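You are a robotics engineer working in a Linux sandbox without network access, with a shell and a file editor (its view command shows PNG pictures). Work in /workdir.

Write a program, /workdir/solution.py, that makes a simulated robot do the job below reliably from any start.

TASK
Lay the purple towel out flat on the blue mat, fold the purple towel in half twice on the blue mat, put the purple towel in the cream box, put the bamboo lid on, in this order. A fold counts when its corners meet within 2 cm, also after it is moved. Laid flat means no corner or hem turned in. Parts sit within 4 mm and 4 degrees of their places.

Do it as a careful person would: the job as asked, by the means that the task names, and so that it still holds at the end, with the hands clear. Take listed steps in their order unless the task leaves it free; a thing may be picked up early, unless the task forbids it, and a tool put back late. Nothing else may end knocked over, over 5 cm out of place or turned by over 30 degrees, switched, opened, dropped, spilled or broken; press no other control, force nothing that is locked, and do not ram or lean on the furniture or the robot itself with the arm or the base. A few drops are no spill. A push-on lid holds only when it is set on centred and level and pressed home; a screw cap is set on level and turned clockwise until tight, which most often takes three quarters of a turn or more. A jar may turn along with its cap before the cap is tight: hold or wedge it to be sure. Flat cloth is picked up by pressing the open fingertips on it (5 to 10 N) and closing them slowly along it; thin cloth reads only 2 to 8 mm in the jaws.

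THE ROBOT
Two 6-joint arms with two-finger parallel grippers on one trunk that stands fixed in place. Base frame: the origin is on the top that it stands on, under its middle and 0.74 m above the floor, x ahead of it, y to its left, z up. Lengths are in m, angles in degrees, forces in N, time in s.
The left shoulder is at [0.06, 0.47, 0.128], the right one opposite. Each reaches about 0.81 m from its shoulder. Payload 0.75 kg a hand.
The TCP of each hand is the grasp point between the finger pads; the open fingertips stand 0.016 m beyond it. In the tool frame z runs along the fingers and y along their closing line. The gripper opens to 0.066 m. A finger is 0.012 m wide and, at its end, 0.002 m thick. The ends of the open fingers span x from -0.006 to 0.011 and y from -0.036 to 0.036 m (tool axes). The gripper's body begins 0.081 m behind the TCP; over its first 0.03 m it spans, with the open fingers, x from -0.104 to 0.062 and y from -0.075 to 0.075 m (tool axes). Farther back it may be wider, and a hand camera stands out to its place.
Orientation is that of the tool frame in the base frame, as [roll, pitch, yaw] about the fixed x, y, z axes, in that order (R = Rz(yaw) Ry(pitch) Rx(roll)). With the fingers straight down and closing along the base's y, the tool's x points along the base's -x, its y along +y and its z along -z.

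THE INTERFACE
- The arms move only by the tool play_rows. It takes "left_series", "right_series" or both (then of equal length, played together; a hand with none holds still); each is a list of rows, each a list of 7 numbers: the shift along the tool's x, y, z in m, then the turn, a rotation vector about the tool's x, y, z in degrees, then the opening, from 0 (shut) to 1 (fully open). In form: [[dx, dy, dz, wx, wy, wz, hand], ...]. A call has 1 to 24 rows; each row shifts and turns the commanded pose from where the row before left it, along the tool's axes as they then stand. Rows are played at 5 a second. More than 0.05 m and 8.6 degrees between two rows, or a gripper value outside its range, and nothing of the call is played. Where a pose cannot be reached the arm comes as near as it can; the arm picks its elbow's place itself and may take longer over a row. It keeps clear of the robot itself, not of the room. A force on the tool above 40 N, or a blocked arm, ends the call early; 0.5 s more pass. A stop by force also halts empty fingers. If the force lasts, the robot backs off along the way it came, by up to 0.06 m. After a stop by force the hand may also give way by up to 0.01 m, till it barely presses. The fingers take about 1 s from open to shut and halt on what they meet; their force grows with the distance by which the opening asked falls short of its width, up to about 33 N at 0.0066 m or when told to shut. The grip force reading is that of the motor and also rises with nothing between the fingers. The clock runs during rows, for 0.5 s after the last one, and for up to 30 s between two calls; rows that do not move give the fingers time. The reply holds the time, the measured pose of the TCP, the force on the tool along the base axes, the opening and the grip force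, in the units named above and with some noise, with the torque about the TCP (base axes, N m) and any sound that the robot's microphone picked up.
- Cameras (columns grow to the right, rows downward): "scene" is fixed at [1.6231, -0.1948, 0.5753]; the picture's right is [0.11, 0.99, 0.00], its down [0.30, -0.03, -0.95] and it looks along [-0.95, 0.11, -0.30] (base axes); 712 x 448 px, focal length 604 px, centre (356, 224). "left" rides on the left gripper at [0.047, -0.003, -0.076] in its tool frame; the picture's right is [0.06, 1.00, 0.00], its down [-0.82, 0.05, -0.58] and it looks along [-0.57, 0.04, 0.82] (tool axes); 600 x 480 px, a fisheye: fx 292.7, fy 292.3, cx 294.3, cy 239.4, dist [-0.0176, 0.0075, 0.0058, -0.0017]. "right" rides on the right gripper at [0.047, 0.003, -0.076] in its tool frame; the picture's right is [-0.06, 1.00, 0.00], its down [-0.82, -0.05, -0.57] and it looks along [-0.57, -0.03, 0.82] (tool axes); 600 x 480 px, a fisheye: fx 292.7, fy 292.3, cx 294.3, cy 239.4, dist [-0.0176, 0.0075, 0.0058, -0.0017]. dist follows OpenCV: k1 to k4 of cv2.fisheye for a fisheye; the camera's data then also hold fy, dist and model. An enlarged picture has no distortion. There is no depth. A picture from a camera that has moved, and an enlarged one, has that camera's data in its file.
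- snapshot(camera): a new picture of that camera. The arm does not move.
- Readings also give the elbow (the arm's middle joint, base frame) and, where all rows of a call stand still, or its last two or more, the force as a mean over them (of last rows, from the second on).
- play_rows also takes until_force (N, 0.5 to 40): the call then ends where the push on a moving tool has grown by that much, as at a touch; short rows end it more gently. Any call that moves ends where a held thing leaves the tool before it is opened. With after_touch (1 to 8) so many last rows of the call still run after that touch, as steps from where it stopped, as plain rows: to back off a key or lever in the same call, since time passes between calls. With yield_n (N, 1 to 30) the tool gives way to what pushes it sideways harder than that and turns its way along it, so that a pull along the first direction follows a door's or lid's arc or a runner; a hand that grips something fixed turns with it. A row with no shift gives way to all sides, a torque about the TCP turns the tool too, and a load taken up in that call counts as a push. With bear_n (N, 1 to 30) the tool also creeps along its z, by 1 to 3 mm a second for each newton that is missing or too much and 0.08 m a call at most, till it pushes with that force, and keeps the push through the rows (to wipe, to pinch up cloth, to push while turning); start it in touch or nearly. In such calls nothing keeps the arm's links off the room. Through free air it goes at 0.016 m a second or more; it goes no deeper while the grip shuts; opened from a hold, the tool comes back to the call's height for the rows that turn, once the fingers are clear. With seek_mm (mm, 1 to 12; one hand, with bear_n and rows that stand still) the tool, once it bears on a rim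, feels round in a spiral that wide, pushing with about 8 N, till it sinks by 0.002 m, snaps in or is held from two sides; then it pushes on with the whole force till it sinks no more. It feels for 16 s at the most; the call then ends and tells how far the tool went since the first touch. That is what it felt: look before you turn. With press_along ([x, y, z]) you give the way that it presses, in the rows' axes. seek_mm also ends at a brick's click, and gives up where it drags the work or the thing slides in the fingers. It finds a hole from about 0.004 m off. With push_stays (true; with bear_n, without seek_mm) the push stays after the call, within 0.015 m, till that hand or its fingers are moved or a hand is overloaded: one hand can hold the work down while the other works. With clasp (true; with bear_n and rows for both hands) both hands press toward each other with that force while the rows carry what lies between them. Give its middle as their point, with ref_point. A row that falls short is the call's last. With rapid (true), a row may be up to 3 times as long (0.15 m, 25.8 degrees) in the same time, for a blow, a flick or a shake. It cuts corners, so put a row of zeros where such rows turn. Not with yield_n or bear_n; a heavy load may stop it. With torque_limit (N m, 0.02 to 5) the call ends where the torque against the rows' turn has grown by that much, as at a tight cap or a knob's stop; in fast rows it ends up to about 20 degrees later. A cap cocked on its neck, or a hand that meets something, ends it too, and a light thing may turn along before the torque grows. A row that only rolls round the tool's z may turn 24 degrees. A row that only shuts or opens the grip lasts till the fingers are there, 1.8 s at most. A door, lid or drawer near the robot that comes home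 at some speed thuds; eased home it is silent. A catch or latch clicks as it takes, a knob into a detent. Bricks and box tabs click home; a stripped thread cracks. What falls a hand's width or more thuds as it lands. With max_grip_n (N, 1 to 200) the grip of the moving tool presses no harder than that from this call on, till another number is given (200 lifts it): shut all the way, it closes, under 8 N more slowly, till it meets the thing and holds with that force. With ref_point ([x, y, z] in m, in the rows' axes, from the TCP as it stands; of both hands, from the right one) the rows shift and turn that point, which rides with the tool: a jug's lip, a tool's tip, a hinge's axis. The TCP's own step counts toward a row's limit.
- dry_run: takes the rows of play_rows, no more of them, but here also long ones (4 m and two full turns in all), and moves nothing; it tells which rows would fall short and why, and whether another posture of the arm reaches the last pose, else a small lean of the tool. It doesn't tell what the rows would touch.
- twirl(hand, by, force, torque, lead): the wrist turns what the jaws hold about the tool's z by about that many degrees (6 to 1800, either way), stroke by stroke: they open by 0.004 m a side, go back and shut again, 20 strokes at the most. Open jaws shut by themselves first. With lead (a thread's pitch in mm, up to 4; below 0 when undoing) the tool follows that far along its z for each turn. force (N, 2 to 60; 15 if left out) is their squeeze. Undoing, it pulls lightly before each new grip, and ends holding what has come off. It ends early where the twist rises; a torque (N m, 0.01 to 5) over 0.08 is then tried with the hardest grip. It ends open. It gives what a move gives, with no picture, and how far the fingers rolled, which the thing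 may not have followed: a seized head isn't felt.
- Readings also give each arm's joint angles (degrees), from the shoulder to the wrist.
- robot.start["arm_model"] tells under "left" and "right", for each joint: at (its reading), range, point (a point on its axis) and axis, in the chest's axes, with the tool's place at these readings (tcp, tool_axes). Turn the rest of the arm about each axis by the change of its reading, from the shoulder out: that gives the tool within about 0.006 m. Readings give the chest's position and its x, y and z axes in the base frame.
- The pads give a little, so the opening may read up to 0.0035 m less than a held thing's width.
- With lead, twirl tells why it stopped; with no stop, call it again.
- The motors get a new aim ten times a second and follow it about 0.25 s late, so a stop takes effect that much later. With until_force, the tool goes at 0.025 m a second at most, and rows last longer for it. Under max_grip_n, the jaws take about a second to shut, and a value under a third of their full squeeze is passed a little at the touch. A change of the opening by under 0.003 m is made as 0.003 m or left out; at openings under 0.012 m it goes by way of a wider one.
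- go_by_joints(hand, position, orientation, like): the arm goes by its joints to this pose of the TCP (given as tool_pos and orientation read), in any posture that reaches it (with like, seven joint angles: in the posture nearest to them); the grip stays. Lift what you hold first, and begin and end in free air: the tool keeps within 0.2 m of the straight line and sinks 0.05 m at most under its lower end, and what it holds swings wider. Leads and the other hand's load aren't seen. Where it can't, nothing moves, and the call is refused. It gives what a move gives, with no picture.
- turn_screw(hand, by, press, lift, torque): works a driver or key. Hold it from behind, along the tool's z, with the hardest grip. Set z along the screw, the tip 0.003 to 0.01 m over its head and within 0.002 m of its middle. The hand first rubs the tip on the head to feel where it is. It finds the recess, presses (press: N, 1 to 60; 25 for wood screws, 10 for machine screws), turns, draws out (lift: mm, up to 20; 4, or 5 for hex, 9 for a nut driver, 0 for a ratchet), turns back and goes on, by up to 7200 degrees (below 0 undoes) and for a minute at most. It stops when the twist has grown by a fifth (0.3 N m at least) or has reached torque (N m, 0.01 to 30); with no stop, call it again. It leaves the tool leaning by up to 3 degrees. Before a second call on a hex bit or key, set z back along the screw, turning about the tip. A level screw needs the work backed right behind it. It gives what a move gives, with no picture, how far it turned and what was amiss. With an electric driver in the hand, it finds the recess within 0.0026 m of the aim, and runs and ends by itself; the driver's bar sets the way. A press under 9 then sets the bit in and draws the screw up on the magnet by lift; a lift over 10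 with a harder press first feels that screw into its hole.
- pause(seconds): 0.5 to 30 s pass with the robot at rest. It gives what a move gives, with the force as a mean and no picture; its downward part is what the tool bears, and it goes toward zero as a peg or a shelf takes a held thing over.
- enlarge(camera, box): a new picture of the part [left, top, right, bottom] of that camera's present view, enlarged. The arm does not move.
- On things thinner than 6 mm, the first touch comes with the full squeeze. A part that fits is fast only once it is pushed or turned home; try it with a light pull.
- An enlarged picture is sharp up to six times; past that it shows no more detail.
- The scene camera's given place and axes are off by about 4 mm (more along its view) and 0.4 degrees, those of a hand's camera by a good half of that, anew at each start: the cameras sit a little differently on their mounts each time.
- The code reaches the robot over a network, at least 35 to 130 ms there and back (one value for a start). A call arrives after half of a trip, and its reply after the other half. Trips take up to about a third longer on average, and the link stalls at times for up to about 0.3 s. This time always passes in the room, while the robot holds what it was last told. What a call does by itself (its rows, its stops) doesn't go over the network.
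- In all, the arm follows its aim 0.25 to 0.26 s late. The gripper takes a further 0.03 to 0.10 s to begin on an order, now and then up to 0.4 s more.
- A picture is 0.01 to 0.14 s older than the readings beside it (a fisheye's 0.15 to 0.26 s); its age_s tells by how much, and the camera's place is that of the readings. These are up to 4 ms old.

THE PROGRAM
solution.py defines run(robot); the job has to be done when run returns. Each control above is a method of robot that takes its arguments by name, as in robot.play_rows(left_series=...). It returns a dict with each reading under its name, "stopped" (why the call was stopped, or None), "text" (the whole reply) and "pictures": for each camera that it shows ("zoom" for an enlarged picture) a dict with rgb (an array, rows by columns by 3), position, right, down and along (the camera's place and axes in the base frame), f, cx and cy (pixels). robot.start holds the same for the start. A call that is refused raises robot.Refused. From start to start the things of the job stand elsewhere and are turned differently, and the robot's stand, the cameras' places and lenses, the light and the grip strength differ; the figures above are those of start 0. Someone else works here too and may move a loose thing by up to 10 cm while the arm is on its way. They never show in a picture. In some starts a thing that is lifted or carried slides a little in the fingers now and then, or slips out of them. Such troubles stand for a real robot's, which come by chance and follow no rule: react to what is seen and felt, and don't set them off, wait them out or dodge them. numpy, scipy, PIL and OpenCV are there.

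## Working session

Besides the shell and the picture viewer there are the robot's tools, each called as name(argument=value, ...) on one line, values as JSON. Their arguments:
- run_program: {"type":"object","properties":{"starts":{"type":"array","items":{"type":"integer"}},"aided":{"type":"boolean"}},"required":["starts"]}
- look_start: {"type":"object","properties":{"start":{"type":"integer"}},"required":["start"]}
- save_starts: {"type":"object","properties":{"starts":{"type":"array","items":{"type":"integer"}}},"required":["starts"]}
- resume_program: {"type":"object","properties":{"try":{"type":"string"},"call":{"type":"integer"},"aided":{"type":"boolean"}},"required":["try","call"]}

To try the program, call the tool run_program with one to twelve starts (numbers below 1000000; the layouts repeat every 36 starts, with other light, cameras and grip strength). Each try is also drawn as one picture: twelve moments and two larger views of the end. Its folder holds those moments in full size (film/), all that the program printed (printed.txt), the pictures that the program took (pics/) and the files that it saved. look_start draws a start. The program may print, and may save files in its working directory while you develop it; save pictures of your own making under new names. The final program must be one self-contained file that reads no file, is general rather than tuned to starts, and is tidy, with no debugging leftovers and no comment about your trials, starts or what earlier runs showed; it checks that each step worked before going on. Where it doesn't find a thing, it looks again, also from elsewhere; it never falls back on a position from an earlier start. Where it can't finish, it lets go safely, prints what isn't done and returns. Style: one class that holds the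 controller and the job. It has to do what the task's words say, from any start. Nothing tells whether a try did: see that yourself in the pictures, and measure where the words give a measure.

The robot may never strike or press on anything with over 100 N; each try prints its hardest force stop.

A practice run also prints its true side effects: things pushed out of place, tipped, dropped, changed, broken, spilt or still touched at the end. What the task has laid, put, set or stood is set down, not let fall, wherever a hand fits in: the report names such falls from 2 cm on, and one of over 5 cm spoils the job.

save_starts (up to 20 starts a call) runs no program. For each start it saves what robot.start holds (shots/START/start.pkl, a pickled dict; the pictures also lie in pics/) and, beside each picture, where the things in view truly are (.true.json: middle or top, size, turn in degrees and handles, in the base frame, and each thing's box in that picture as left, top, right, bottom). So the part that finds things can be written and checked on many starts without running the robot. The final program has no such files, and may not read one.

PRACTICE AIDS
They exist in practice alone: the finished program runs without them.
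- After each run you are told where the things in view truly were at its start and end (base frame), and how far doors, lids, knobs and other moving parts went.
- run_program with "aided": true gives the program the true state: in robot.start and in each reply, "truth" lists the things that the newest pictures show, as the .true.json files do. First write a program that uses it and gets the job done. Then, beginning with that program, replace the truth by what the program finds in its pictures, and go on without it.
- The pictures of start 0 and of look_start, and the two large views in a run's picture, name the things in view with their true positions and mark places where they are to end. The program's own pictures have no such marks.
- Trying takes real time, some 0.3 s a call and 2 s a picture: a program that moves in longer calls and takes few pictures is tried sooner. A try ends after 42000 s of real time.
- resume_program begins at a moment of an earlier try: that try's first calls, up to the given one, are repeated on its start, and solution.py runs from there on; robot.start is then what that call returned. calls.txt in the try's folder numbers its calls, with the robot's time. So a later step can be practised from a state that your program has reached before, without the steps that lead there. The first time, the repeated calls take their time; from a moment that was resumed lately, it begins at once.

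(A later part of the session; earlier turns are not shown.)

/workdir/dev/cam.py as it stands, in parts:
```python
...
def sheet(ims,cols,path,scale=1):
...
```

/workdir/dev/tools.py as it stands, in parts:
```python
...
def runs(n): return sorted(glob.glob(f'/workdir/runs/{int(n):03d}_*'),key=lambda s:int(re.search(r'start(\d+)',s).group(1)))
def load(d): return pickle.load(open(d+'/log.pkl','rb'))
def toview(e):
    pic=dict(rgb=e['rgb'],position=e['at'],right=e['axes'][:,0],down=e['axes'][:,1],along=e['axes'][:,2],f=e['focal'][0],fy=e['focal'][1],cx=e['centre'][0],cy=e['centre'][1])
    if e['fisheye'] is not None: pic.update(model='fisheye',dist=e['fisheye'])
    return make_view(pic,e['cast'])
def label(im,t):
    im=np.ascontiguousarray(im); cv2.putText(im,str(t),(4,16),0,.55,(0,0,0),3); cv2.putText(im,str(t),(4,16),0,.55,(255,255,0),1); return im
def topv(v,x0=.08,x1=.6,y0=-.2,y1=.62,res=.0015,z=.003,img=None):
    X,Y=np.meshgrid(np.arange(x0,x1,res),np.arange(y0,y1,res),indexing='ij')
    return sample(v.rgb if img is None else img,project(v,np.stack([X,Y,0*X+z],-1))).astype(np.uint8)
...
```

View /workdir/start0/pics/000_scene.png

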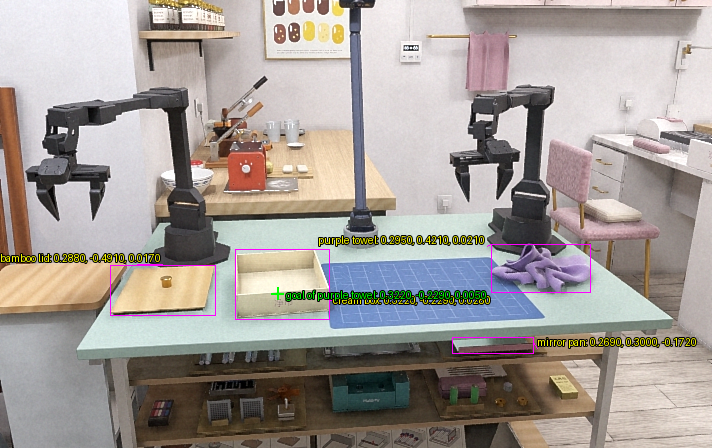

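```bash
cd /workdir && ls runs && cat dev/cam.py | head -60 && cat shots/0/pics/*scene*.true.json | head -c 2500; ls shots/0 shots/0/pics; cat runs/008_start5/log.txt | cut -c1-260
```

```text
003_start0
004_start0
004_start3
004_start5
005_start0
005_start1
005_start2
005_start3
005_start4
005_start5
005_start6
005_start9
006_start0
006_start1
006_start2
006_start3
006_start4
006_start5
007_start0
007_start1
007_start2
007_start3
008_start0
008_start1
008_start2
008_start3
008_start4
008_start5
009_start5
010_start5
011_start10
011_start11
011_start12
011_start13
011_start14
011_start15
011_start16
011_start17
import numpy as np, cv2
class Cam:
    def __init__(s,pic):
        s.rgb=pic['rgb']; s.p=np.array(pic['position'],float)
        A=np.array([pic['right'],pic['down'],pic['along']],float).T
        u,_,vt=np.linalg.svd(A); s.R=u@vt
        s.f=np.array([pic['f'],pic.get('fy',pic['f'])]); s.c=np.array([pic['cx'],pic['cy']])
        s.k=np.array(pic['dist']) if pic.get('model')=='fisheye' else None
    def project(s,P):
        q=(np.asarray(P,float)-s.p)@s.R
        if s.k is None: return q[...,:2]/np.maximum(q[...,2:],1e-6)*s.f+s.c
        r=np.hypot(q[...,0],q[...,1])+1e-12; t=np.arctan2(r,q[...,2]); t2=np.minimum(t*t,2.5)
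        d=t*(1+t2*(s.k[0]+t2*(s.k[1]+t2*(s.k[2]+t2*s.k[3]))))
        return q[...,:2]*(d/r)[...,None]*s.f+s.c
    def ray(s,uv):
        x=(np.asarray(uv,float)-s.c)/s.f
        if s.k is None: q=np.concatenate([x,np.ones_like(x[...,:1])],-1)
        else:
            d=np.linalg.norm(x,axis=-1)+1e-12; t=d.copy()
            for _ in range(5):
                t2=t*t; t=d/(1+t2*(s.k[0]+t2*(s.k[1]+t2*(s.k[2]+t2*s.k[3]))))
            q=np.concatenate([x*(np.sin(t)/d)[...,None],np.cos(t)[...,None]],-1)
        return q@s.R.T
    def hit(s,uv,z=0.):
        d=s.ray(uv); return s.p+d*((z-s.p[2])/np.minimum(d[...,2:],-1e-6))
    def top(s,x0,x1,y0,y1,res=.001,z=0.,img=None):
        X,Y=np.meshgrid(np.arange(x0,x1,res),np.arange(y0,y1,res),indexing='ij')
        uv=s.project(np.stack([X,Y,np.full_like(X,z)],-1)).astype(np.float32)
        return cv2.remap(s.rgb if img is None else img,uv[...,0],uv[...,1],cv2.INTER_LINEAR)
def sheet(ims,cols,path,scale=1):
    ims=[i if i.ndim==3 else np.dstack([i]*3) for i in ims]
    H=max(i.shape[0] for i in ims);W=max(i.shape[1] for i in ims)
    ims=[np.pad(i,((0,H-i.shape[0]+2),(0,W-i.shape[1]+2),(0,0))) for i in ims]
    while len(ims)%cols: ims.append(np.zeros_like(ims[0]))
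    o=np.vstack([np.hstack(ims[i:i+cols]) for i in range(0,len(ims),cols)])
    if scale!=1: o=cv2.resize(o,None,fx=scale,fy=scale,interpolation=cv2.INTER_AREA if scale<1 else cv2.INTER_CUBIC)
    cv2.imwrite(path,o[...,::-1])
{"time_s": 0.0, "things": [{"name": "purple towel", "centre": [0.295, 0.421, 0.021], "corners": [[0.287, 0.293, 0.012], [0.411, 0.413, 0.01], [0.228, 0.563, 0.016], [0.175, 0.438, 0.007]], "top_z": 0.089, "own_corners": [[0.276, 0.344, 0.003], [0.411, 0.413, 0.01], [0.218, 0.506, 0.003], [0.295, 0.324, 0.047]], "lies_open": 0.31, "box": [491, 244, 590, 292]}, {"name": "blue mat", "top": [0.335, 0.105, 0.0], "size": [0.46, 0.37], "yaw": 90.0}, {"name": "cream box", "top": [0.322, -0.229, 0.005], "size": [0.184, 0.234], "yaw": 95.0}, {"name": "cream box", "centre": [0.322, -0.229, 0.028], "size": [0.198, 0.248, 0.055], "yaw": 95.0, "tilt": 0, "foot_top_z": [0.0, 0.055], "box": [235, 249, 329, 319]}, {"name": "bamboo lid", "centre": [0.288, -0.491, 0.017], "size": [0.198, 0.248, 0.034], "yaw": 91.0, "tilt": 0, "foot_top_z": [0.0, 0.034], "box": [110, 265, 215, 315]}, {"name": "mirror pan", "centre": [0.269, 0.3, -0.172], "size": [0.19, 0.134, 0.016], "yaw": 90.0, "tilt": 0, "foot_top_z": [-0.18, -0.164], "box": [452, 337, 533, 353]}]}shots/0:
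pics
start.pkl

shots/0/pics:
000_left.json
000_left.png
000_left.true.json
000_right.json
000_right.png
000_right.true.json
000_scene.json
000_scene.png
000_scene.true.json
#1 look left 0 True [   0.91  533.   1302.  ] [-3.8 -4.7  0.4] [-3.1 -0.8 -3.3] pose [ 0.359  0.276  0.215 -3.51  -0.245 -2.377]
#2 t2.9 w5 n9 |l [0.3394, 0.3276, 0.2786] [176.4, -1.6, -176.7] F[-0.3, -1.4, -3.8] o0.066 g0.1 |r [0.2392, -0.2196, 0.2332] [-180.0, -0.3, -110.1] F[3.7, 6.4, 2.8] o0.066 g0.1 
#3 look left 1 True [   0.92  472.   1203.  ] [-3.3 -5.4 -1.1] [-3.2 -0.6 -3.7] pose [ 0.336  0.322  0.261 -0.474 -1.039  0.432]
#4 look right 2 True [  0.95 449.   997.  ] [-9.1  6.6  1.6] [ 3.7  1.6 -5.1] pose [ 0.23  -0.212  0.219 64.851 -1.609  3.509]
#5 t5.4 w4 n8 |l [0.4511, 0.499, 0.0785] [177.8, 1.6, -161.5] F[0.4, -1.1, 2.5] o0.066 g0.1 
#6 look left 3 True [  0.9  88.  324. ] [-1.2 -4.8  3.5] [-1.9 -2.4 -1.9] pose [ 0.451  0.494  0.066 16.7    3.293  0.677]
#7 t6.6 w6 n2 |l [0.4468, 0.5, 0.0216] [177.6, -1.5, -162.7] F[1.3, -1.0, 4.1] o0.066 g0.1 
low left [ 0.4457  0.4952  0.0091 15.3746  0.3077  0.0254] [0.4447 0.4953]
#8 t9.9 w38 n5 |l [0.4482, 0.4987, 0.019] [177.9, -1.1, -163.0] F[3.8, -1.7, 9.1] o0.0036 g33.5 
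closed left [ 0.4472  0.4939  0.0065 15.09    0.7817 -0.1494]
#9 t10.7 w8 n1 |l [0.4391, 0.5007, 0.0371] [176.7, -4.1, -163.0] F[0.5, -0.8, -4.0] o0.0032 g32.6 
#10 look left 4 False 0 [-1.2 -4.8  3.5] [-1.9 -2.4 -1.9] pose [ 0.437  0.496  0.025 14.947 -2.424  0.233]
   TOWEL pinched [[0.367, 0.393, 0.003], [0.455, 0.505, 0.027], [0.253, 0.519, 0.003], [0.398, 0.388, 0.039]] open 0.22 top 0.088 {'centre': [0.362, 0.476, 0.026]}
#11 t16.2 w52 n24 |l [0.2974, 0.1291, 0.5035] [-150.4, -30.9, -101.8] F[-4.4, 6.7, -11.8] o0.0028 g33.7 
#12 t17.2 w9 n2 |l [0.296, 0.0639, 0.5039] [-145.7, -39.0, -105.7] F[1.7, -1.4, 5.7] o0.0028 g33.2 
#13 scene 5
   TOWEL hang [[0.285, -0.012, 0.188], [0.296, 0.07, 0.496], [0.274, -0.016, 0.283], [0.276, -0.004, 0.075]] open 0.13 top 0.525 {'centre': [0.283, 0.012, 0.302]}
#14 t20.4 w32 n13 |l [0.2986, 0.3544, 0.2739] [177.0, 1.9, -93.1] F[4.9, -3.9, 3.4] o0.0026 g32.6 
#15 t22.2 w12 n6 |r [0.2689, -0.0326, 0.1909] [-177.6, -2.9, -95.8] F[-4.9, -11.4, -4.2] o0.066 g0.0 
#16 look right 6 True [   0.89  551.   1247.  ] [-9.5  0.2  2.9] [ 3.4  2.1 -4.9] pose [ 0.259 -0.032  0.178 79.392 -0.14   0.225]
#17 scene 7
   TOWEL tail [[0.274, 0.267, 0.005], [0.298, 0.367, 0.268], [0.32, 0.336, 0.031], [0.272, 0.059, 0.003]] open 0.35 top 0.282 {'centre': [0.303, 0.26, 0.079]}
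MARK tail 17
#18 t24.1 w14 n5 |r [0.284, 0.0847, 0.0698] [-177.5, 5.1, -89.3] F[0.4, 0.2, 1.9] o0.066 g0.1 
#19 look right 8 True [  0.89 331.   951.  ] [-7.4  1.8  6.5] [ 3.1  2.9 -5. ] pose [ 0.277  0.089  0.06  85.393  0.138  8.123]
#20 t25.3 w8 n2 |r [0.2815, 0.0786, 0.0184] [-177.1, 1.1, -89.4] F[0.5, 0.2, 3.4] o0.066 g0.0 
low right [ 0.2742  0.0815  0.009  85.4705  0.2237  4.1032] [0.2741 0.0839]
#21 t31.7 w55 n5 |r [0.2898, 0.0785, 0.0168] [-176.2, 2.0, -90.1] F[3.6, 1.8, 7.1] o0.0066 g8.1 
closed right [ 0.2828  0.0816  0.0074 84.6854  1.2137  4.8786]
#22 t32.6 w10 n1 |r [0.2726, 0.077, 0.0227] [-178.3, 0.1, -89.3] F[1.0, 0.6, -3.6] o0.0054 g4.5 
#23 look right 9 True [   0.82  203.   1093.  ] [-6.6  3.6  2.7] [ 3.3  2.3 -5.3] pose [ 0.266  0.081  0.009 85.316 -0.477  3.346]
   TOWEL pinched [[0.276, 0.268, 0.004], [0.298, 0.368, 0.268], [0.312, 0.344, 0.03], [0.263, 0.063, 0.014]] open 0.33 top 0.281 {'centre': [0.298, 0.256, 0.08]}
#24 t35.5 w26 n11 |l [0.1624, 0.3753, 0.2633] [177.9, 1.6, -88.2] F[3.8, -0.4, 4.0] o0.0026 g33.1 |r [0.1669, -0.0307, 0.2681] [-177.5, -2.3, -84.2] F[2.3, 13.0, 5.3] o0.0052 g4.8 
#25 scene 10
   TOWEL diag [[0.082, 0.093, 0.036], [0.157, 0.386, 0.258], [0.151, 0.246, 0.035], [0.156, -0.046, 0.259]] open 0.3 top 0.272 {'centre': [0.157, 0.167, 0.162]}
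#26 t38.6 w27 n12 |l [0.3994, 0.3698, 0.0337] [177.3, 2.0, -87.9] F[-7.1, 0.4, 0.2] o0.0024 g32.9 |r [0.4109, -0.0509, 0.0388] [-178.1, -3.2, -85.0] F[-8.9, -8.5, -0.6] o0.0052 g4.5 
#27 t39.7 w9 n1 |l [0.4012, 0.3705, 0.0334] [177.4, 1.9, -87.9] F[-7.2, 1.2, 1.0] o0.0396 g0.0 
#28 t43.1 w23 n14 |l [0.2266, 0.2681, 0.2642] [177.1, -3.0, -177.4] F[0.5, -0.7, -3.1] o0.0656 g0.1 
#29 look left 11 True [   0.87  412.   1110.  ] [-3.1 -4.8 -2.2] [-3.2  0.4 -2.2] pose [ 0.223  0.263  0.246  0.192 -3.458 -0.319]
   TOWEL triangle [[0.18, 0.077, 0.004], [0.423, 0.383, 0.017], [0.178, 0.242, 0.009], [0.405, -0.065, 0.029]] open 0.56 top 0.038 {'centre': [0.328, 0.155, 0.008]}
MARK triangle 29
gap 0.34443701173812125
#30 t45.5 w16 n8 |l [0.2031, 0.2388, 0.0792] [177.8, -0.9, 130.5] F[1.9, 0.1, 2.6] o0.0464 g0.0 
#31 look left 12 True [   0.9  415.  1016. ] [-6.2 -6.4  5.8] [-2.8  0.6 -2.1] pose [  0.197   0.232   0.069 -51.623   0.56   -0.672]
#32 t46.6 w7 n2 |l [0.2048, 0.2407, 0.0194] [177.8, -1.7, 130.0] F[-1.3, -0.6, 8.8] o0.0464 g0.0 
low left [  0.1986   0.2343   0.0092 -52.1531   0.0878  -0.0514] [0.1986 0.2353]
#33 t49.2 w22 n5 |l [0.208, 0.2425, 0.019] [177.7, -1.6, 130.0] F[1.8, 0.8, 7.1] o0.0048 g20.1 
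closed left [  0.2018   0.2361   0.0088 -52.1491   0.228   -0.069 ]
#34 t50.4 w14 n1 |l [0.1992, 0.247, 0.0425] [177.8, -3.3, 130.5] F[1.3, 0.3, -4.8] o0.0038 g33.4 
#35 look left 13 True [   0.84  441.   1121.  ] [-6.1 -4.1  1.1] [-4.6  0.3 -1.9] pose [  0.193   0.243   0.028 -51.506  -0.742  -0.608]
   TOWEL pinched [[0.18, 0.076, 0.004], [0.399, 0.387, 0.006], [0.191, 0.244, 0.047], [0.406, -0.065, 0.029]] open 0.56 top 0.047 {'centre': [0.322, 0.156, 0.011]}
#36 t53.8 w29 n12 |l [0.5092, 0.3043, 0.3103] [174.7, -2.0, 92.1] F[-2.6, -0.1, -1.4] o0.0036 g33.2 |r [0.5041, -0.0443, 0.2835] [-165.0, 31.5, -109.1] F[9.7, 9.1, 4.8] o0.0052 g4.9 
#37 scene 14
   TOWEL sheet [[0.51, -0.045, 0.01], [0.567, 0.337, 0.051], [0.508, 0.307, 0.322], [0.497, -0.051, 0.27]] open 0.18 top 0.322 {'centre': [0.521, 0.141, 0.164]}
#38 t57.2 w27 n14 |l [0.2006, 0.3062, 0.0246] [179.6, -4.5, 91.7] F[1.5, -0.4, 3.4] o0.0036 g33.4 |r [0.2092, -0.0468, 0.0337] [-176.3, -0.8, -114.7] F[1.2, 2.0, 2.1] o0.0052 g4.5 
#39 t58.4 w9 n1 |l [0.2001, 0.3064, 0.0232] [179.6, -4.5, 91.8] F[0.8, -0.2, 2.2] o0.0326 g0.1 |r [0.2086, -0.0469, 0.0329] [-176.5, -0.7, -114.8] F[1.0, 0.7, 1.1] o0.0332 g0.1 
#40 t61.9 w13 n15 |l [0.2761, 0.1514, 0.3216] [175.2, -0.2, -178.6] F[-3.5, 9.2, -6.8] o0.0656 g0.1 |r [0.2472, -0.2152, 0.2262] [-176.4, -3.3, -104.8] F[2.7, 5.9, 1.7] o0.066 g0.3 
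#41 look left 15 True [  0.79 292.   873.  ] [-8.2 -3.2 -2.7] [-3.   0.6 -4.7] pose [ 0.268  0.149  0.303 -3.324 -0.669  1.847]
#42 scene 16
   TOWEL lay1 [[0.464, -0.063, 0.003], [0.449, 0.336, 0.003], [0.175, 0.321, 0.012], [0.17, -0.064, 0.003]] open 0.96 top 0.017 {'centre': [0.316, 0.131, 0.003]}
MARK lay1 42
#43 t65.2 w7 n12 |l [0.441, 0.318, 0.0771] [178.3, -2.6, 97.3] F[-0.2, -1.7, 2.4] o0.0466 g0.1 |r [0.457, -0.0588, 0.0762] [-177.7, 1.2, -82.4] F[-5.3, -5.1, 0.0] o0.046 g0.1 
#44 look left 17 True [   0.66  323.   1027.  ] [-1.1 -3.2  3.9] [-2.8 -1.3 -2.3] pose [  0.441   0.315   0.065 -84.99    2.712  -0.043]
#45 look right 18 True [   0.82  456.   1152.  ] [-4.3  3.6  2.9] [ 4.   1.3 -5.2] pose [ 0.453 -0.054  0.063 92.248  1.152  5.325]
#46 t66.8 w4 n2 |l [0.4373, 0.3215, 0.0197] [-178.9, -2.7, 94.3] F[0.2, -0.6, 5.9] o0.0468 g0.4 |r [0.453, -0.0486, 0.0196] [-179.1, -4.1, -82.5] F[-11.4, -12.6, 0.5] o0.046 g0.5 
low left [  0.4362   0.3183   0.0076 -87.9912   0.051   -0.1219] [0.4377 0.3176]
low right [ 0.4487 -0.045   0.0065 92.2972 -0.0384 -0.0268] [ 0.4513 -0.0455]
#47 t69.7 w31 n5 |l [0.4378, 0.3217, 0.0187] [-179.1, -2.7, 94.3] F[-1.8, 0.1, 8.6] o0.004 g32.5 |r [0.4519, -0.0435, 0.018] [-178.4, -3.5, -82.1] F[-3.6, -3.9, 8.2] o0.004 g32.8 
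closed left [  0.4367   0.3185   0.0066 -87.9909   0.2509  -0.1149]
closed right [ 0.4478 -0.0397  0.005  92.6831  0.661   0.6128]
#48 t70.5 w9 n1 |l [0.4325, 0.3238, 0.036] [-177.1, -3.6, 94.4] F[-0.3, -1.1, -3.6] o0.004 g32.5 |r [0.4511, -0.0496, 0.0274] [179.1, -3.7, -82.6] F[-0.2, 1.7, -3.4] o0.004 g32.9 
#49 look left 19 True [  0.74  76.   498.  ] [ 0.3 -3.2 -6. ] [-2.6 -0.8 -2.3] pose [  0.432   0.321   0.014 -87.903  -2.31    0.84 ]
#50 look right 20 True [   0.75  309.   1009.  ] [-4.7  3.5  2. ] [ 3.8  1.  -5.3] pose [ 0.446 -0.046  0.013 92.122 -1.612  0.094]
   TOWEL pinched [[0.448, -0.064, 0.014], [0.431, 0.334, 0.021], [0.174, 0.322, 0.014], [0.185, -0.075, 0.003]] open 0.91 top 0.033 {'centre': [0.321, 0.132, 0.006]}
gap 0.36328185533539087
#51 t74.3 w35 n14 |l [0.1233, 0.3104, 0.3058] [-180.0, -2.5, 92.6] F[1.2, -4.0, 4.0] o0.004 g33.0 |r [0.1271, -0.0499, 0.2938] [-178.6, -3.7, -85.0] F[1.5, 13.4, 5.3] o0.004 g33.5 
#52 scene 21
   TOWEL sheet2 [[0.118, -0.064, 0.28], [0.114, 0.316, 0.29], [0.071, 0.33, 0.03], [0.09, -0.064, 0.012]] open 0.21 top 0.302 {'centre': [0.101, 0.13, 0.155]}
#53 t77.5 w31 n13 |l [0.3864, 0.3145, 0.0364] [-178.9, -2.5, 92.0] F[-6.6, 1.0, 0.1] o0.004 g33.2 |r [0.3927, -0.0619, 0.0369] [-179.1, -2.9, -84.6] F[-6.8, -7.3, -0.3] o0.004 g32.6 
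#54 t78.6 w8 n1 |l [0.3899, 0.3169, 0.0358] [-179.4, -2.2, 92.1] F[-3.2, 1.5, 0.6] o0.033 g0.0 |r [0.3962, -0.0639, 0.0365] [-178.6, -3.3, -84.6] F[-5.9, -6.1, -0.2] o0.033 g0.0 
#55 t82.2 w12 n15 |l [0.2728, 0.1458, 0.3291] [177.0, -1.0, -177.9] F[-4.6, 7.2, -6.9] o0.066 g0.1 |r [0.256, -0.2176, 0.2281] [-178.1, -3.9, -104.8] F[4.7, 4.7, 2.4] o0.066 g0.1 
#56 look left 22 True [   0.88  456.   1055.  ] [-5.1 -2.9 -2.3] [-3.3  0.5 -4.8] pose [ 0.267  0.143  0.311 -2.8   -1.447 -0.206]
#57 scene 23
   TOWEL flat [[0.428, -0.073, 0.003], [0.432, 0.322, 0.004], [0.138, 0.327, 0.013], [0.132, -0.067, 0.003]] open 1.0 top 0.013 {'centre': [0.282, 0.128, 0.003]}
MARK flat 57
#58 t85.6 w5 n13 |l [0.4213, 0.308, 0.076] [178.7, -2.7, 94.8] F[0.2, -0.9, 4.4] o0.046 g0.1 |r [0.4156, -0.0599, 0.0785] [-178.5, -2.8, -85.5] F[-0.4, 0.2, 1.6] o0.046 g0.0 
#59 look left 24 True [   0.71  323.   1005.  ] [-1.3 -3.6  4.9] [-2.8 -1.3 -2.3] pose [  0.421   0.304   0.065 -87.519   2.395  -0.071]
#60 look right 25 True [  0.84 335.   961.  ] [-5.3  4.3  3.2] [ 3.9  1.2 -5.4] pose [ 0.41  -0.055  0.066 89.117  0.438  1.159]
#61 t86.9 w3 n2 |l [0.4179, 0.3093, 0.0198] [-179.0, -3.0, 91.7] F[0.2, -1.3, 5.3] o0.046 g0.3 |r [0.4202, -0.0599, 0.0209] [-178.9, -4.0, -85.2] F[-0.5, 1.2, 2.4] o0.046 g0.1 
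low left [  0.4167   0.3057   0.0087 -90.6128   0.2457   0.1859] [0.4198 0.3041]
low right [ 0.4149 -0.0556  0.0081 89.4433  0.041  -0.0291] [ 0.4162 -0.0549]
#62 t89.0 w15 n5 |l [0.4182, 0.3083, 0.0189] [-179.1, -2.6, 91.6] F[-1.1, 0.0, 5.8] o0.0044 g32.6 |r [0.4203, -0.0581, 0.0175] [-178.6, -3.4, -85.0] F[2.0, 4.6, 8.0] o0.004 g33.0 
closed left [  0.417    0.3046   0.0078 -90.7203   0.346   -0.2136]
closed right [ 0.4151 -0.0536  0.0047 89.63    0.3588  0.5725]
#63 t89.8 w7 n1 |l [0.4177, 0.3092, 0.0368] [-176.8, -4.0, 91.6] F[-1.2, -1.1, -4.3] o0.004 g33.4 |r [0.4187, -0.0623, 0.0347] [179.9, -5.4, -85.2] F[-3.4, -2.9, -2.0] o0.004 g32.7 
#64 look left 26 True [  0.56  66.   832.  ] [-0.2 -4.  -8.8] [-3.6 -2.3 -2. ] pose [  0.417   0.305   0.012 -90.298  -0.907   0.411]
#65 look right 27 True [   0.76  262.   1119.  ] [-5.3  5.7  0.9] [ 1.4  0.8 -5.6] pose [ 0.413 -0.058  0.02  89.208 -0.884 -3.942]
   TOWEL pinched [[0.415, -0.074, 0.023], [0.417, 0.32, 0.023], [0.157, 0.328, 0.012], [0.15, -0.07, 0.003]] open 0.95 top 0.037 {'centre': [0.296, 0.127, 0.006]}
MARK held1 65
#66 t92.5 w17 n8 |l [0.1834, 0.3128, 0.0461] [151.2, -2.5, 92.2] F[0.4, -1.9, 3.7] o0.004 g32.5 |r [0.1876, -0.0542, 0.0413] [-148.8, -0.4, -84.7] F[0.4, 1.6, 2.2] o0.0038 g32.8 
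#67 scene 28
#68 look left 29 True [  0.83 117.   407.  ] [-11.8  -3.7  -8.8] [-1.8  0.5 -1.8] pose [  0.179   0.309   0.023 -89.802  28.215   0.83 ]
   TOWEL over [[0.186, -0.07, 0.023], [0.178, 0.326, 0.03], [0.158, 0.328, 0.013], [0.15, -0.07, 0.003]] open 0.51 top 0.042 {'centre': [0.223, 0.128, 0.009]}
#69 t94.0 w10 n1 |l [0.1832, 0.3135, 0.0446] [151.2, -2.8, 92.3] F[1.2, -0.3, 1.8] o0.0268 g0.0 |r [0.188, -0.0549, 0.0398] [-148.7, -0.6, -84.8] F[0.3, -0.3, 2.8] o0.0268 g0.1 
#70 scene 30
   TOWEL released [[0.171, -0.061, 0.043], [0.164, 0.318, 0.042], [0.158, 0.328, 0.013], [0.15, -0.07, 0.003]] open 0.51 top 0.043 {'centre': [0.222, 0.128, 0.006]}
#71 t95.0 w7 n2 |l [0.1608, 0.3178, 0.0783] [151.2, -3.7, 92.6] F[1.1, 0.0, -5.7] o0.0268 g0.0 |r [0.1693, -0.0594, 0.0658] [-148.7, -2.3, -85.0] F[1.2, 0.4, -4.9] o0.0268 g0.1 
#72 t99.0 w10 n17 |l [0.2776, 0.1454, 0.3423] [178.8, 0.7, -179.4] F[-6.0, 7.5, -8.2] o0.066 g0.1 |r [0.2455, -0.2219, 0.2351] [-179.4, -1.2, -104.1] F[-0.9, 1.4, -4.3] o0.0658 g0.1 
#73 look left 31 True [   0.91  580.   1307.  ] [-9.3 -3.7 -1.2] [-2.8 -0.2 -4.8] pose [ 0.269  0.141  0.325 -4.168  0.847 -1.688]
#74 scene 32
   TOWEL fold1 [[0.153, -0.07, 0.017], [0.149, 0.326, 0.019], [0.156, 0.329, 0.006], [0.15, -0.07, 0.003]] open 0.51 top 0.019 {'centre': [0.221, 0.128, 0.006]}
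MARK fold1 74
```

```bash
cd /workdir && cat > dev/t_list.py <<'E'
exec(open('/workdir/dev/tools.py').read())
for n in (7,8,9,10):
  for d in runs(n):
    try: V,C=load(d)
    except Exception as e: print(d,e); continue
    print(d[-11:],' '.join(f"{i}{v['name'][0]}{'' if v['name']=='scene' else int(v['at'][2]*100)}" for i,v in enumerate(V)))
E
python3 dev/t_list.py
cat > dev/t_a.py <<'E'
exec(open('/workdir/dev/tools.py').read())
ims=[]
for d in runs(8):
    V,C=load(d)
    for i in (6,11,15,22,31):
        if i>=len(V): ims.append(np.zeros((10,10,3),np.uint8)); continue
        v=toview(V[i]); im=topv(v,.05,.6,-.2,.5,.002)
        ims.append(label(im,f'{d[-1]} {i}'))
sheet(ims,5,'/workdir/view/a.png')
E
python3 dev/t_a.py
```

```text
/007_start0 0l30 1l35 2r31 3l14 4l11 5s 6s 7s 8r25 9s 10s 11s 12r25 13s 14s 15r25 16s 17s 18r25
/007_start1 0l40 1l36 2r30 3l15 4l11 5s 6s 7s 8r24 9s 10s 11s 12r24 13s 14s 15s 16r24 17s 18s 19r24
/007_start2 0l43 1l36 2r31 3l14 4l11 5s 6s 7s 8r25 9s 10s 11s 12r25 13s 14s 15r25 16s 17s 18r25
/007_start3 0l30 1l35 2r31 3l15 4l11 5s 6s 7s 8r24 9s 10s 11s 12r24 13s 14s 15s 16r24 17s 18s 19r24
/008_start0 0l30 1l35 2r31 3l14 4l11 5s 6r26 7s 8r12 9r8 10s 11l34 12l15 13l12 14s 15l39 16s 17l15 18r15 19l11 20r11 21s 22l39 23s 24l15 25r15 26l11 27r10 28s 29l11 30s 31l40 32s
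/008_start1 0l40 1l36 2r30 3l15 4l12 5s 6r26 7s 8r11 9r7 10s 11l34 12l15 13l11 14s 15l40 16s 17l15 18r14 19l10 20r11 21s 22l40 23s
/008_start2 0l43 1l36 2r31 3l14 4l11 5s 6r26 7s 8r14 9r9 10s 11l33 12l16 13l11 14s 15l39 16s 17l15 18r15 19l10 20r11 21s 22l40 23s 24l15 25r13 26l10 27r8 28s 29l11 30s 31l40 32s
/008_start3 0l30 1l35 2r31 3l15 4l11 5s 6r26 7s 8r13 9r8 10s 11l34 12l15 13l12 14s 15l39 16s 17l14 18r16 19l11 20r11 21s 22l40 23s 24l14 25r14 26l11 27r10 28s 29l10 30s 31l41 32s
/008_start4 0l35 1l35 2r31 3l14 4l10 5s 6r27 7s 8r14 9r9 10s 11l33 12l15 13l10 14s 15l39 16s 17l15 18r16 19l10 20r12 21s 22l38 23s 24l14 25r15 26l9 27r11 28s 29l11 30s 31l40 32s
/008_start5 0l30 1l35 2r30 3l15 4l11 5s 6r26 7s 8r14 9r9 10s 11l33 12l15 13l11 14s 15l39 16s 17l15 18r14 19l10 20r10 21s 22l40 23s 24l15 25r15 26l10 27r11 28s 29l10 30s 31l41 32s
/009_start5 0s 1l15 2s 3l12 4s 5l15 6s 7s 8s 9l16 10s 11r31 12s 13r31 14s 15s 16r30 17s 18s 19r34 20s 21r33 22r30 23r16
/010_start5 0s 1l15 2s 3l20 4s 5s 6s 7l38 8s 9r29 10r15 11s 12s 13r14 14s 15r33 16s 17s 18r35 19s 20r36 21r33 22r15 23r11 24r10 25r18 26s 27r19 28s 29r16 30s 31r36 32s
```

View /workdir/view/a.png

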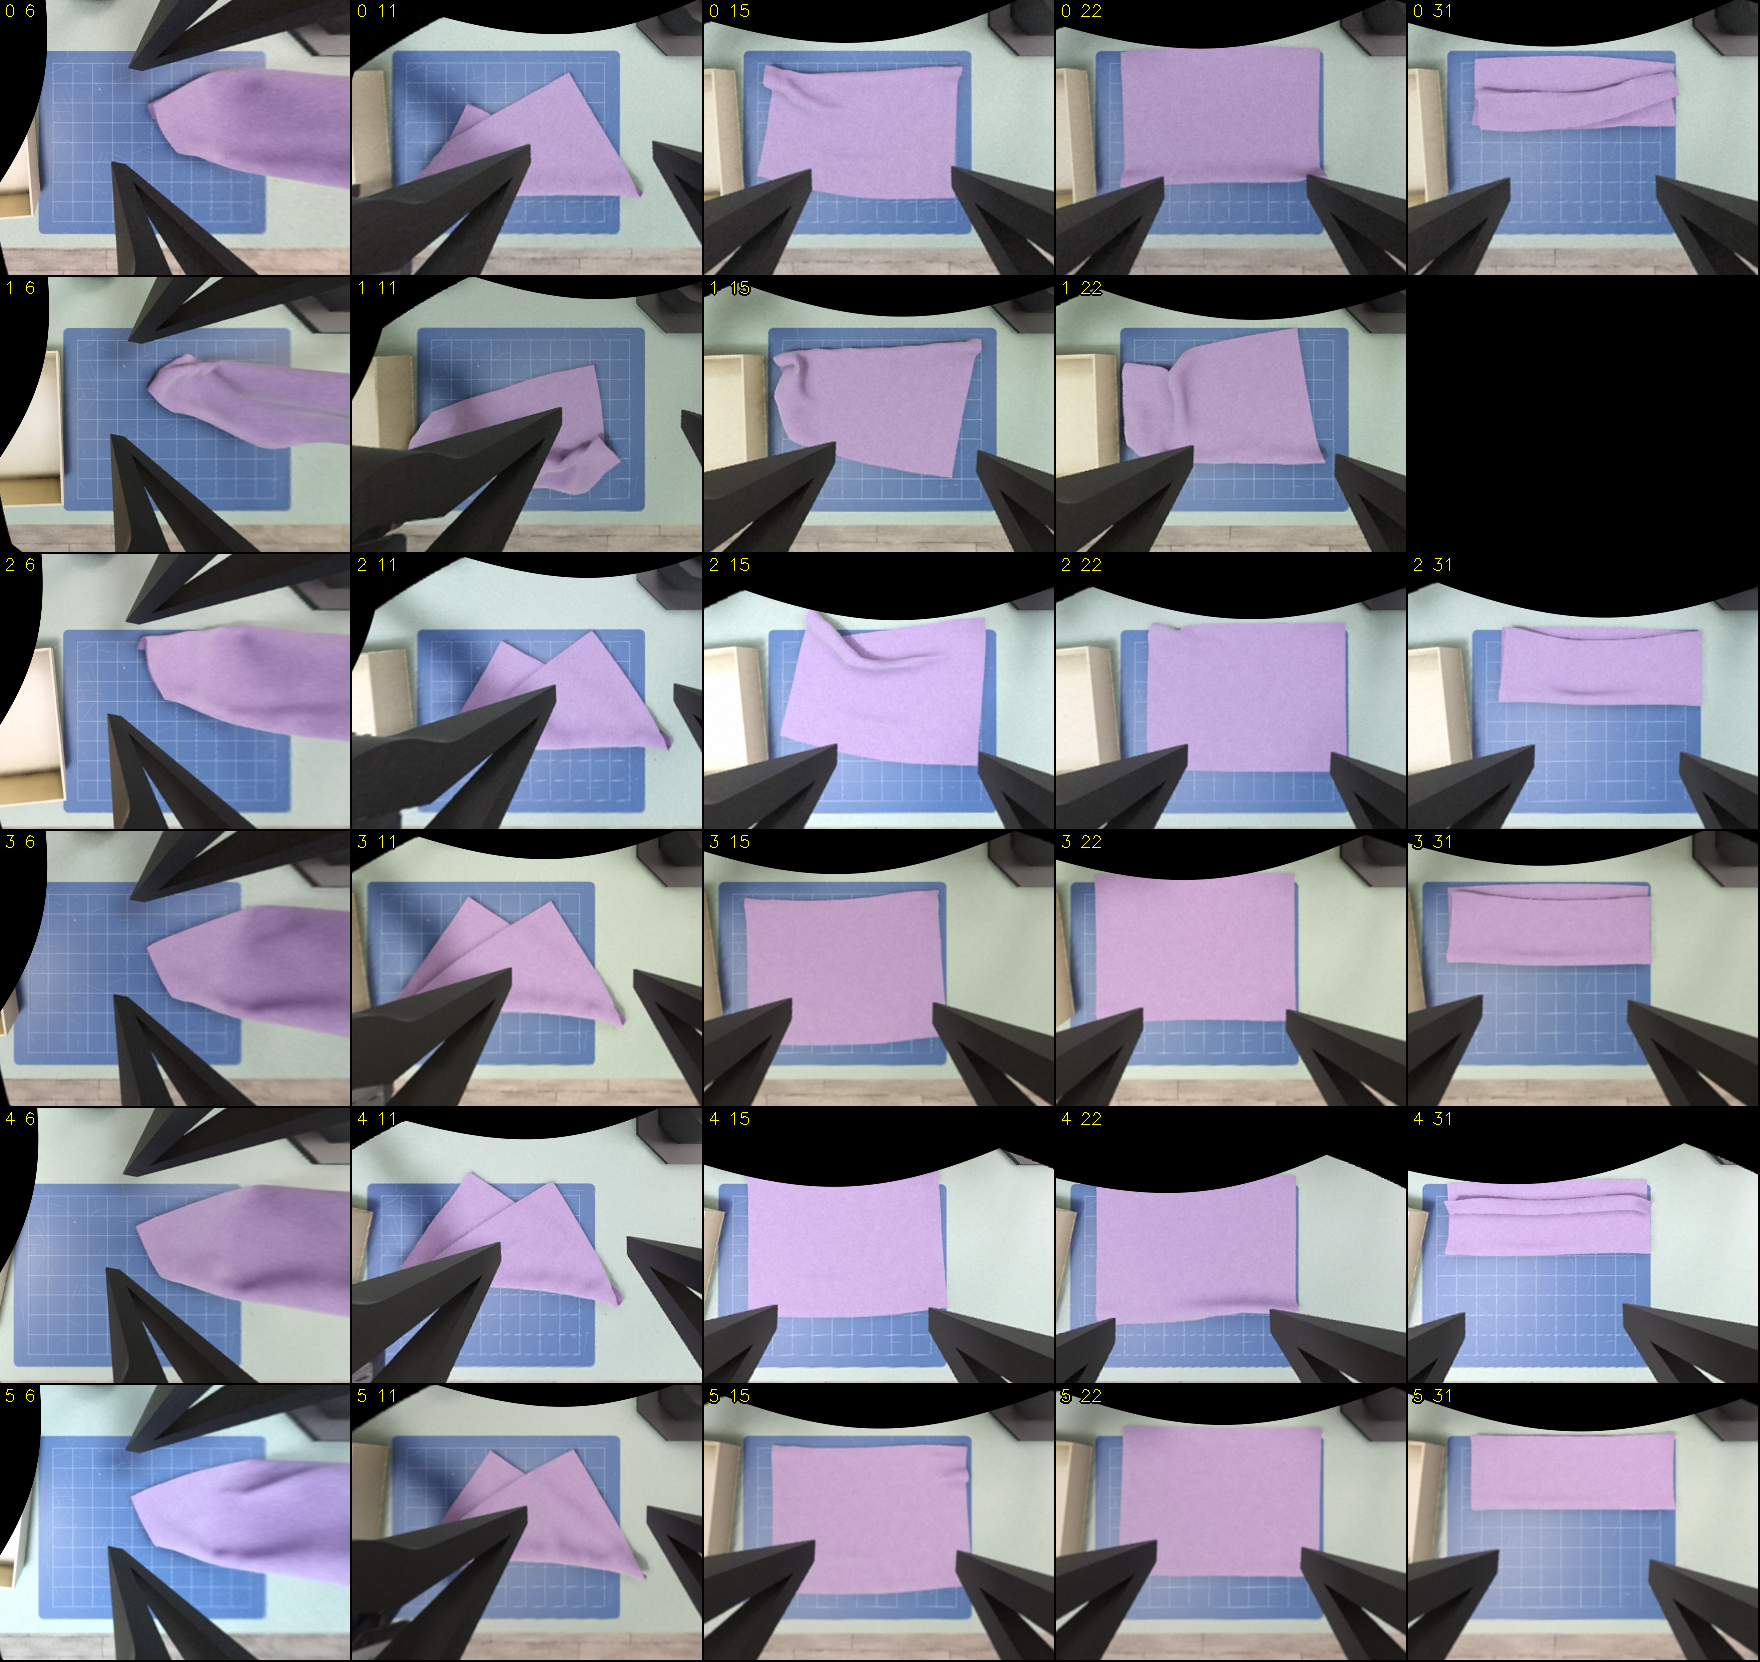

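```bash
cd /workdir && cat > dev/t_a.py <<'E'
exec(open('/workdir/dev/tools.py').read())
ims=[]
for d in runs(11)[:4]:
    V,C=load(d)
    R=[i for i,v in enumerate(V) if v['name']=='right']
    if d==runs(11)[0]: print([(i,v['name'][0],v['at'].round(2)) for i,v in enumerate(V) if v['name']!='scene'])
    for i in [R[k] for k in (1,3,4,5,9,11)]:
        ims.append(label(cv2.resize(V[i]['rgb'],(300,240),interpolation=cv2.INTER_AREA),f'{d[-2:]} {i}'))
sheet(ims,6,'/workdir/view/a.png')
E
python3 dev/t_a.py; grep -h LID runs/011_start11/log.txt | cut -c1-200
```

```text
[(1, 'l', array([0.35, 0.28, 0.31])), (2, 'r', array([ 0.35, -0.63,  0.33])), (3, 'l', array([0.21, 0.2 , 0.41])), (4, 'r', array([ 0.2 , -0.32,  0.41])), (5, 'l', array([0.2 , 0.43, 0.4 ])), (6, 'r', array([ 0.33, -0.33,  0.42])), (7, 'l', array([0.31, 0.44, 0.39])), (8, 'r', array([ 0.23, -0.23,  0.41])), (9, 'r', array([ 0.24, -0.22,  0.19])), (10, 'r', array([ 0.24, -0.49,  0.37])), (11, 'r', array([ 0.26, -0.49,  0.16])), (12, 'r', array([ 0.26, -0.49,  0.11])), (13, 'r', array([ 0.26, -0.49,  0.1 ])), (14, 'r', array([ 0.26, -0.49,  0.18])), (15, 'r', array([ 0.25, -0.22,  0.19])), (23, 'r', array([ 0.23, -0.22,  0.39]))]
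  LID gripped ([0.325, -0.51, 0.017], 87.0, 0) ([0.378, -0.266, 0.028], 78.0, 0) [ 0.3252 -0.5077  0.015  -2.8894  0.1216  0.0132]
  LID lifted ([0.32, -0.509, 0.093], 88.0, 1) ([0.378, -0.266, 0.028], 78.0, 0) [ 0.3203 -0.5075  0.0902 -2.8786 -1.5711  0.1986]
  LID over ([0.38, -0.267, 0.101], 79.0, 0) ([0.378, -0.266, 0.028], 78.0, 0) [  0.3794  -0.2673   0.0996 -12.0164  -0.2843   0.0714]
  LID corner in ([0.383, -0.261, 0.082], 77.0, 6) ([0.378, -0.266, 0.028], 78.0, 0) [  0.3826  -0.26     0.0813 -13.4171   5.1504   3.3028]
  LID slid ([0.372, -0.268, 0.083], 78.0, 6) ([0.375, -0.266, 0.028], 78.0, 0) [  0.3712  -0.267    0.0821 -12.8274   4.9911   3.2991]
  LID down ([0.368, -0.273, 0.069], 78.0, 0) ([0.369, -0.271, 0.028], 78.0, 0) [  0.3668  -0.2715   0.0676 -13.0438   0.2028   0.2965]
  LID wiggle ([0.383, -0.266, 0.069], 77.0, 0) ([0.382, -0.267, 0.028], 77.0, 0) [  0.3821  -0.2656   0.0675 -13.2481  -0.2469  -0.3229]
  LID wiggle ([0.378, -0.267, 0.067], 77.0, 0) ([0.38, -0.267, 0.028], 77.0, 0) [  0.3782  -0.2657   0.0658 -13.5456  -0.075   -0.4747]
  LID wiggle ([0.375, -0.262, 0.068], 77.0, 1) ([0.376, -0.264, 0.028], 77.0, 0) [  0.3743  -0.2608   0.0667 -13.6456  -0.0986  -0.5747]
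  LID wiggle ([0.377, -0.266, 0.067], 77.0, 0) ([0.376, -0.264, 0.028], 77.0, 0) [  0.3762  -0.265    0.0655 -13.4468  -0.149   -0.3513]
  LID end ([0.377, -0.266, 0.065], 77.0, 0) ([0.376, -0.264, 0.028], 77.0, 0) [  0.3617  -0.2653   0.318  -11.6492   0.2377   0.1286]
```

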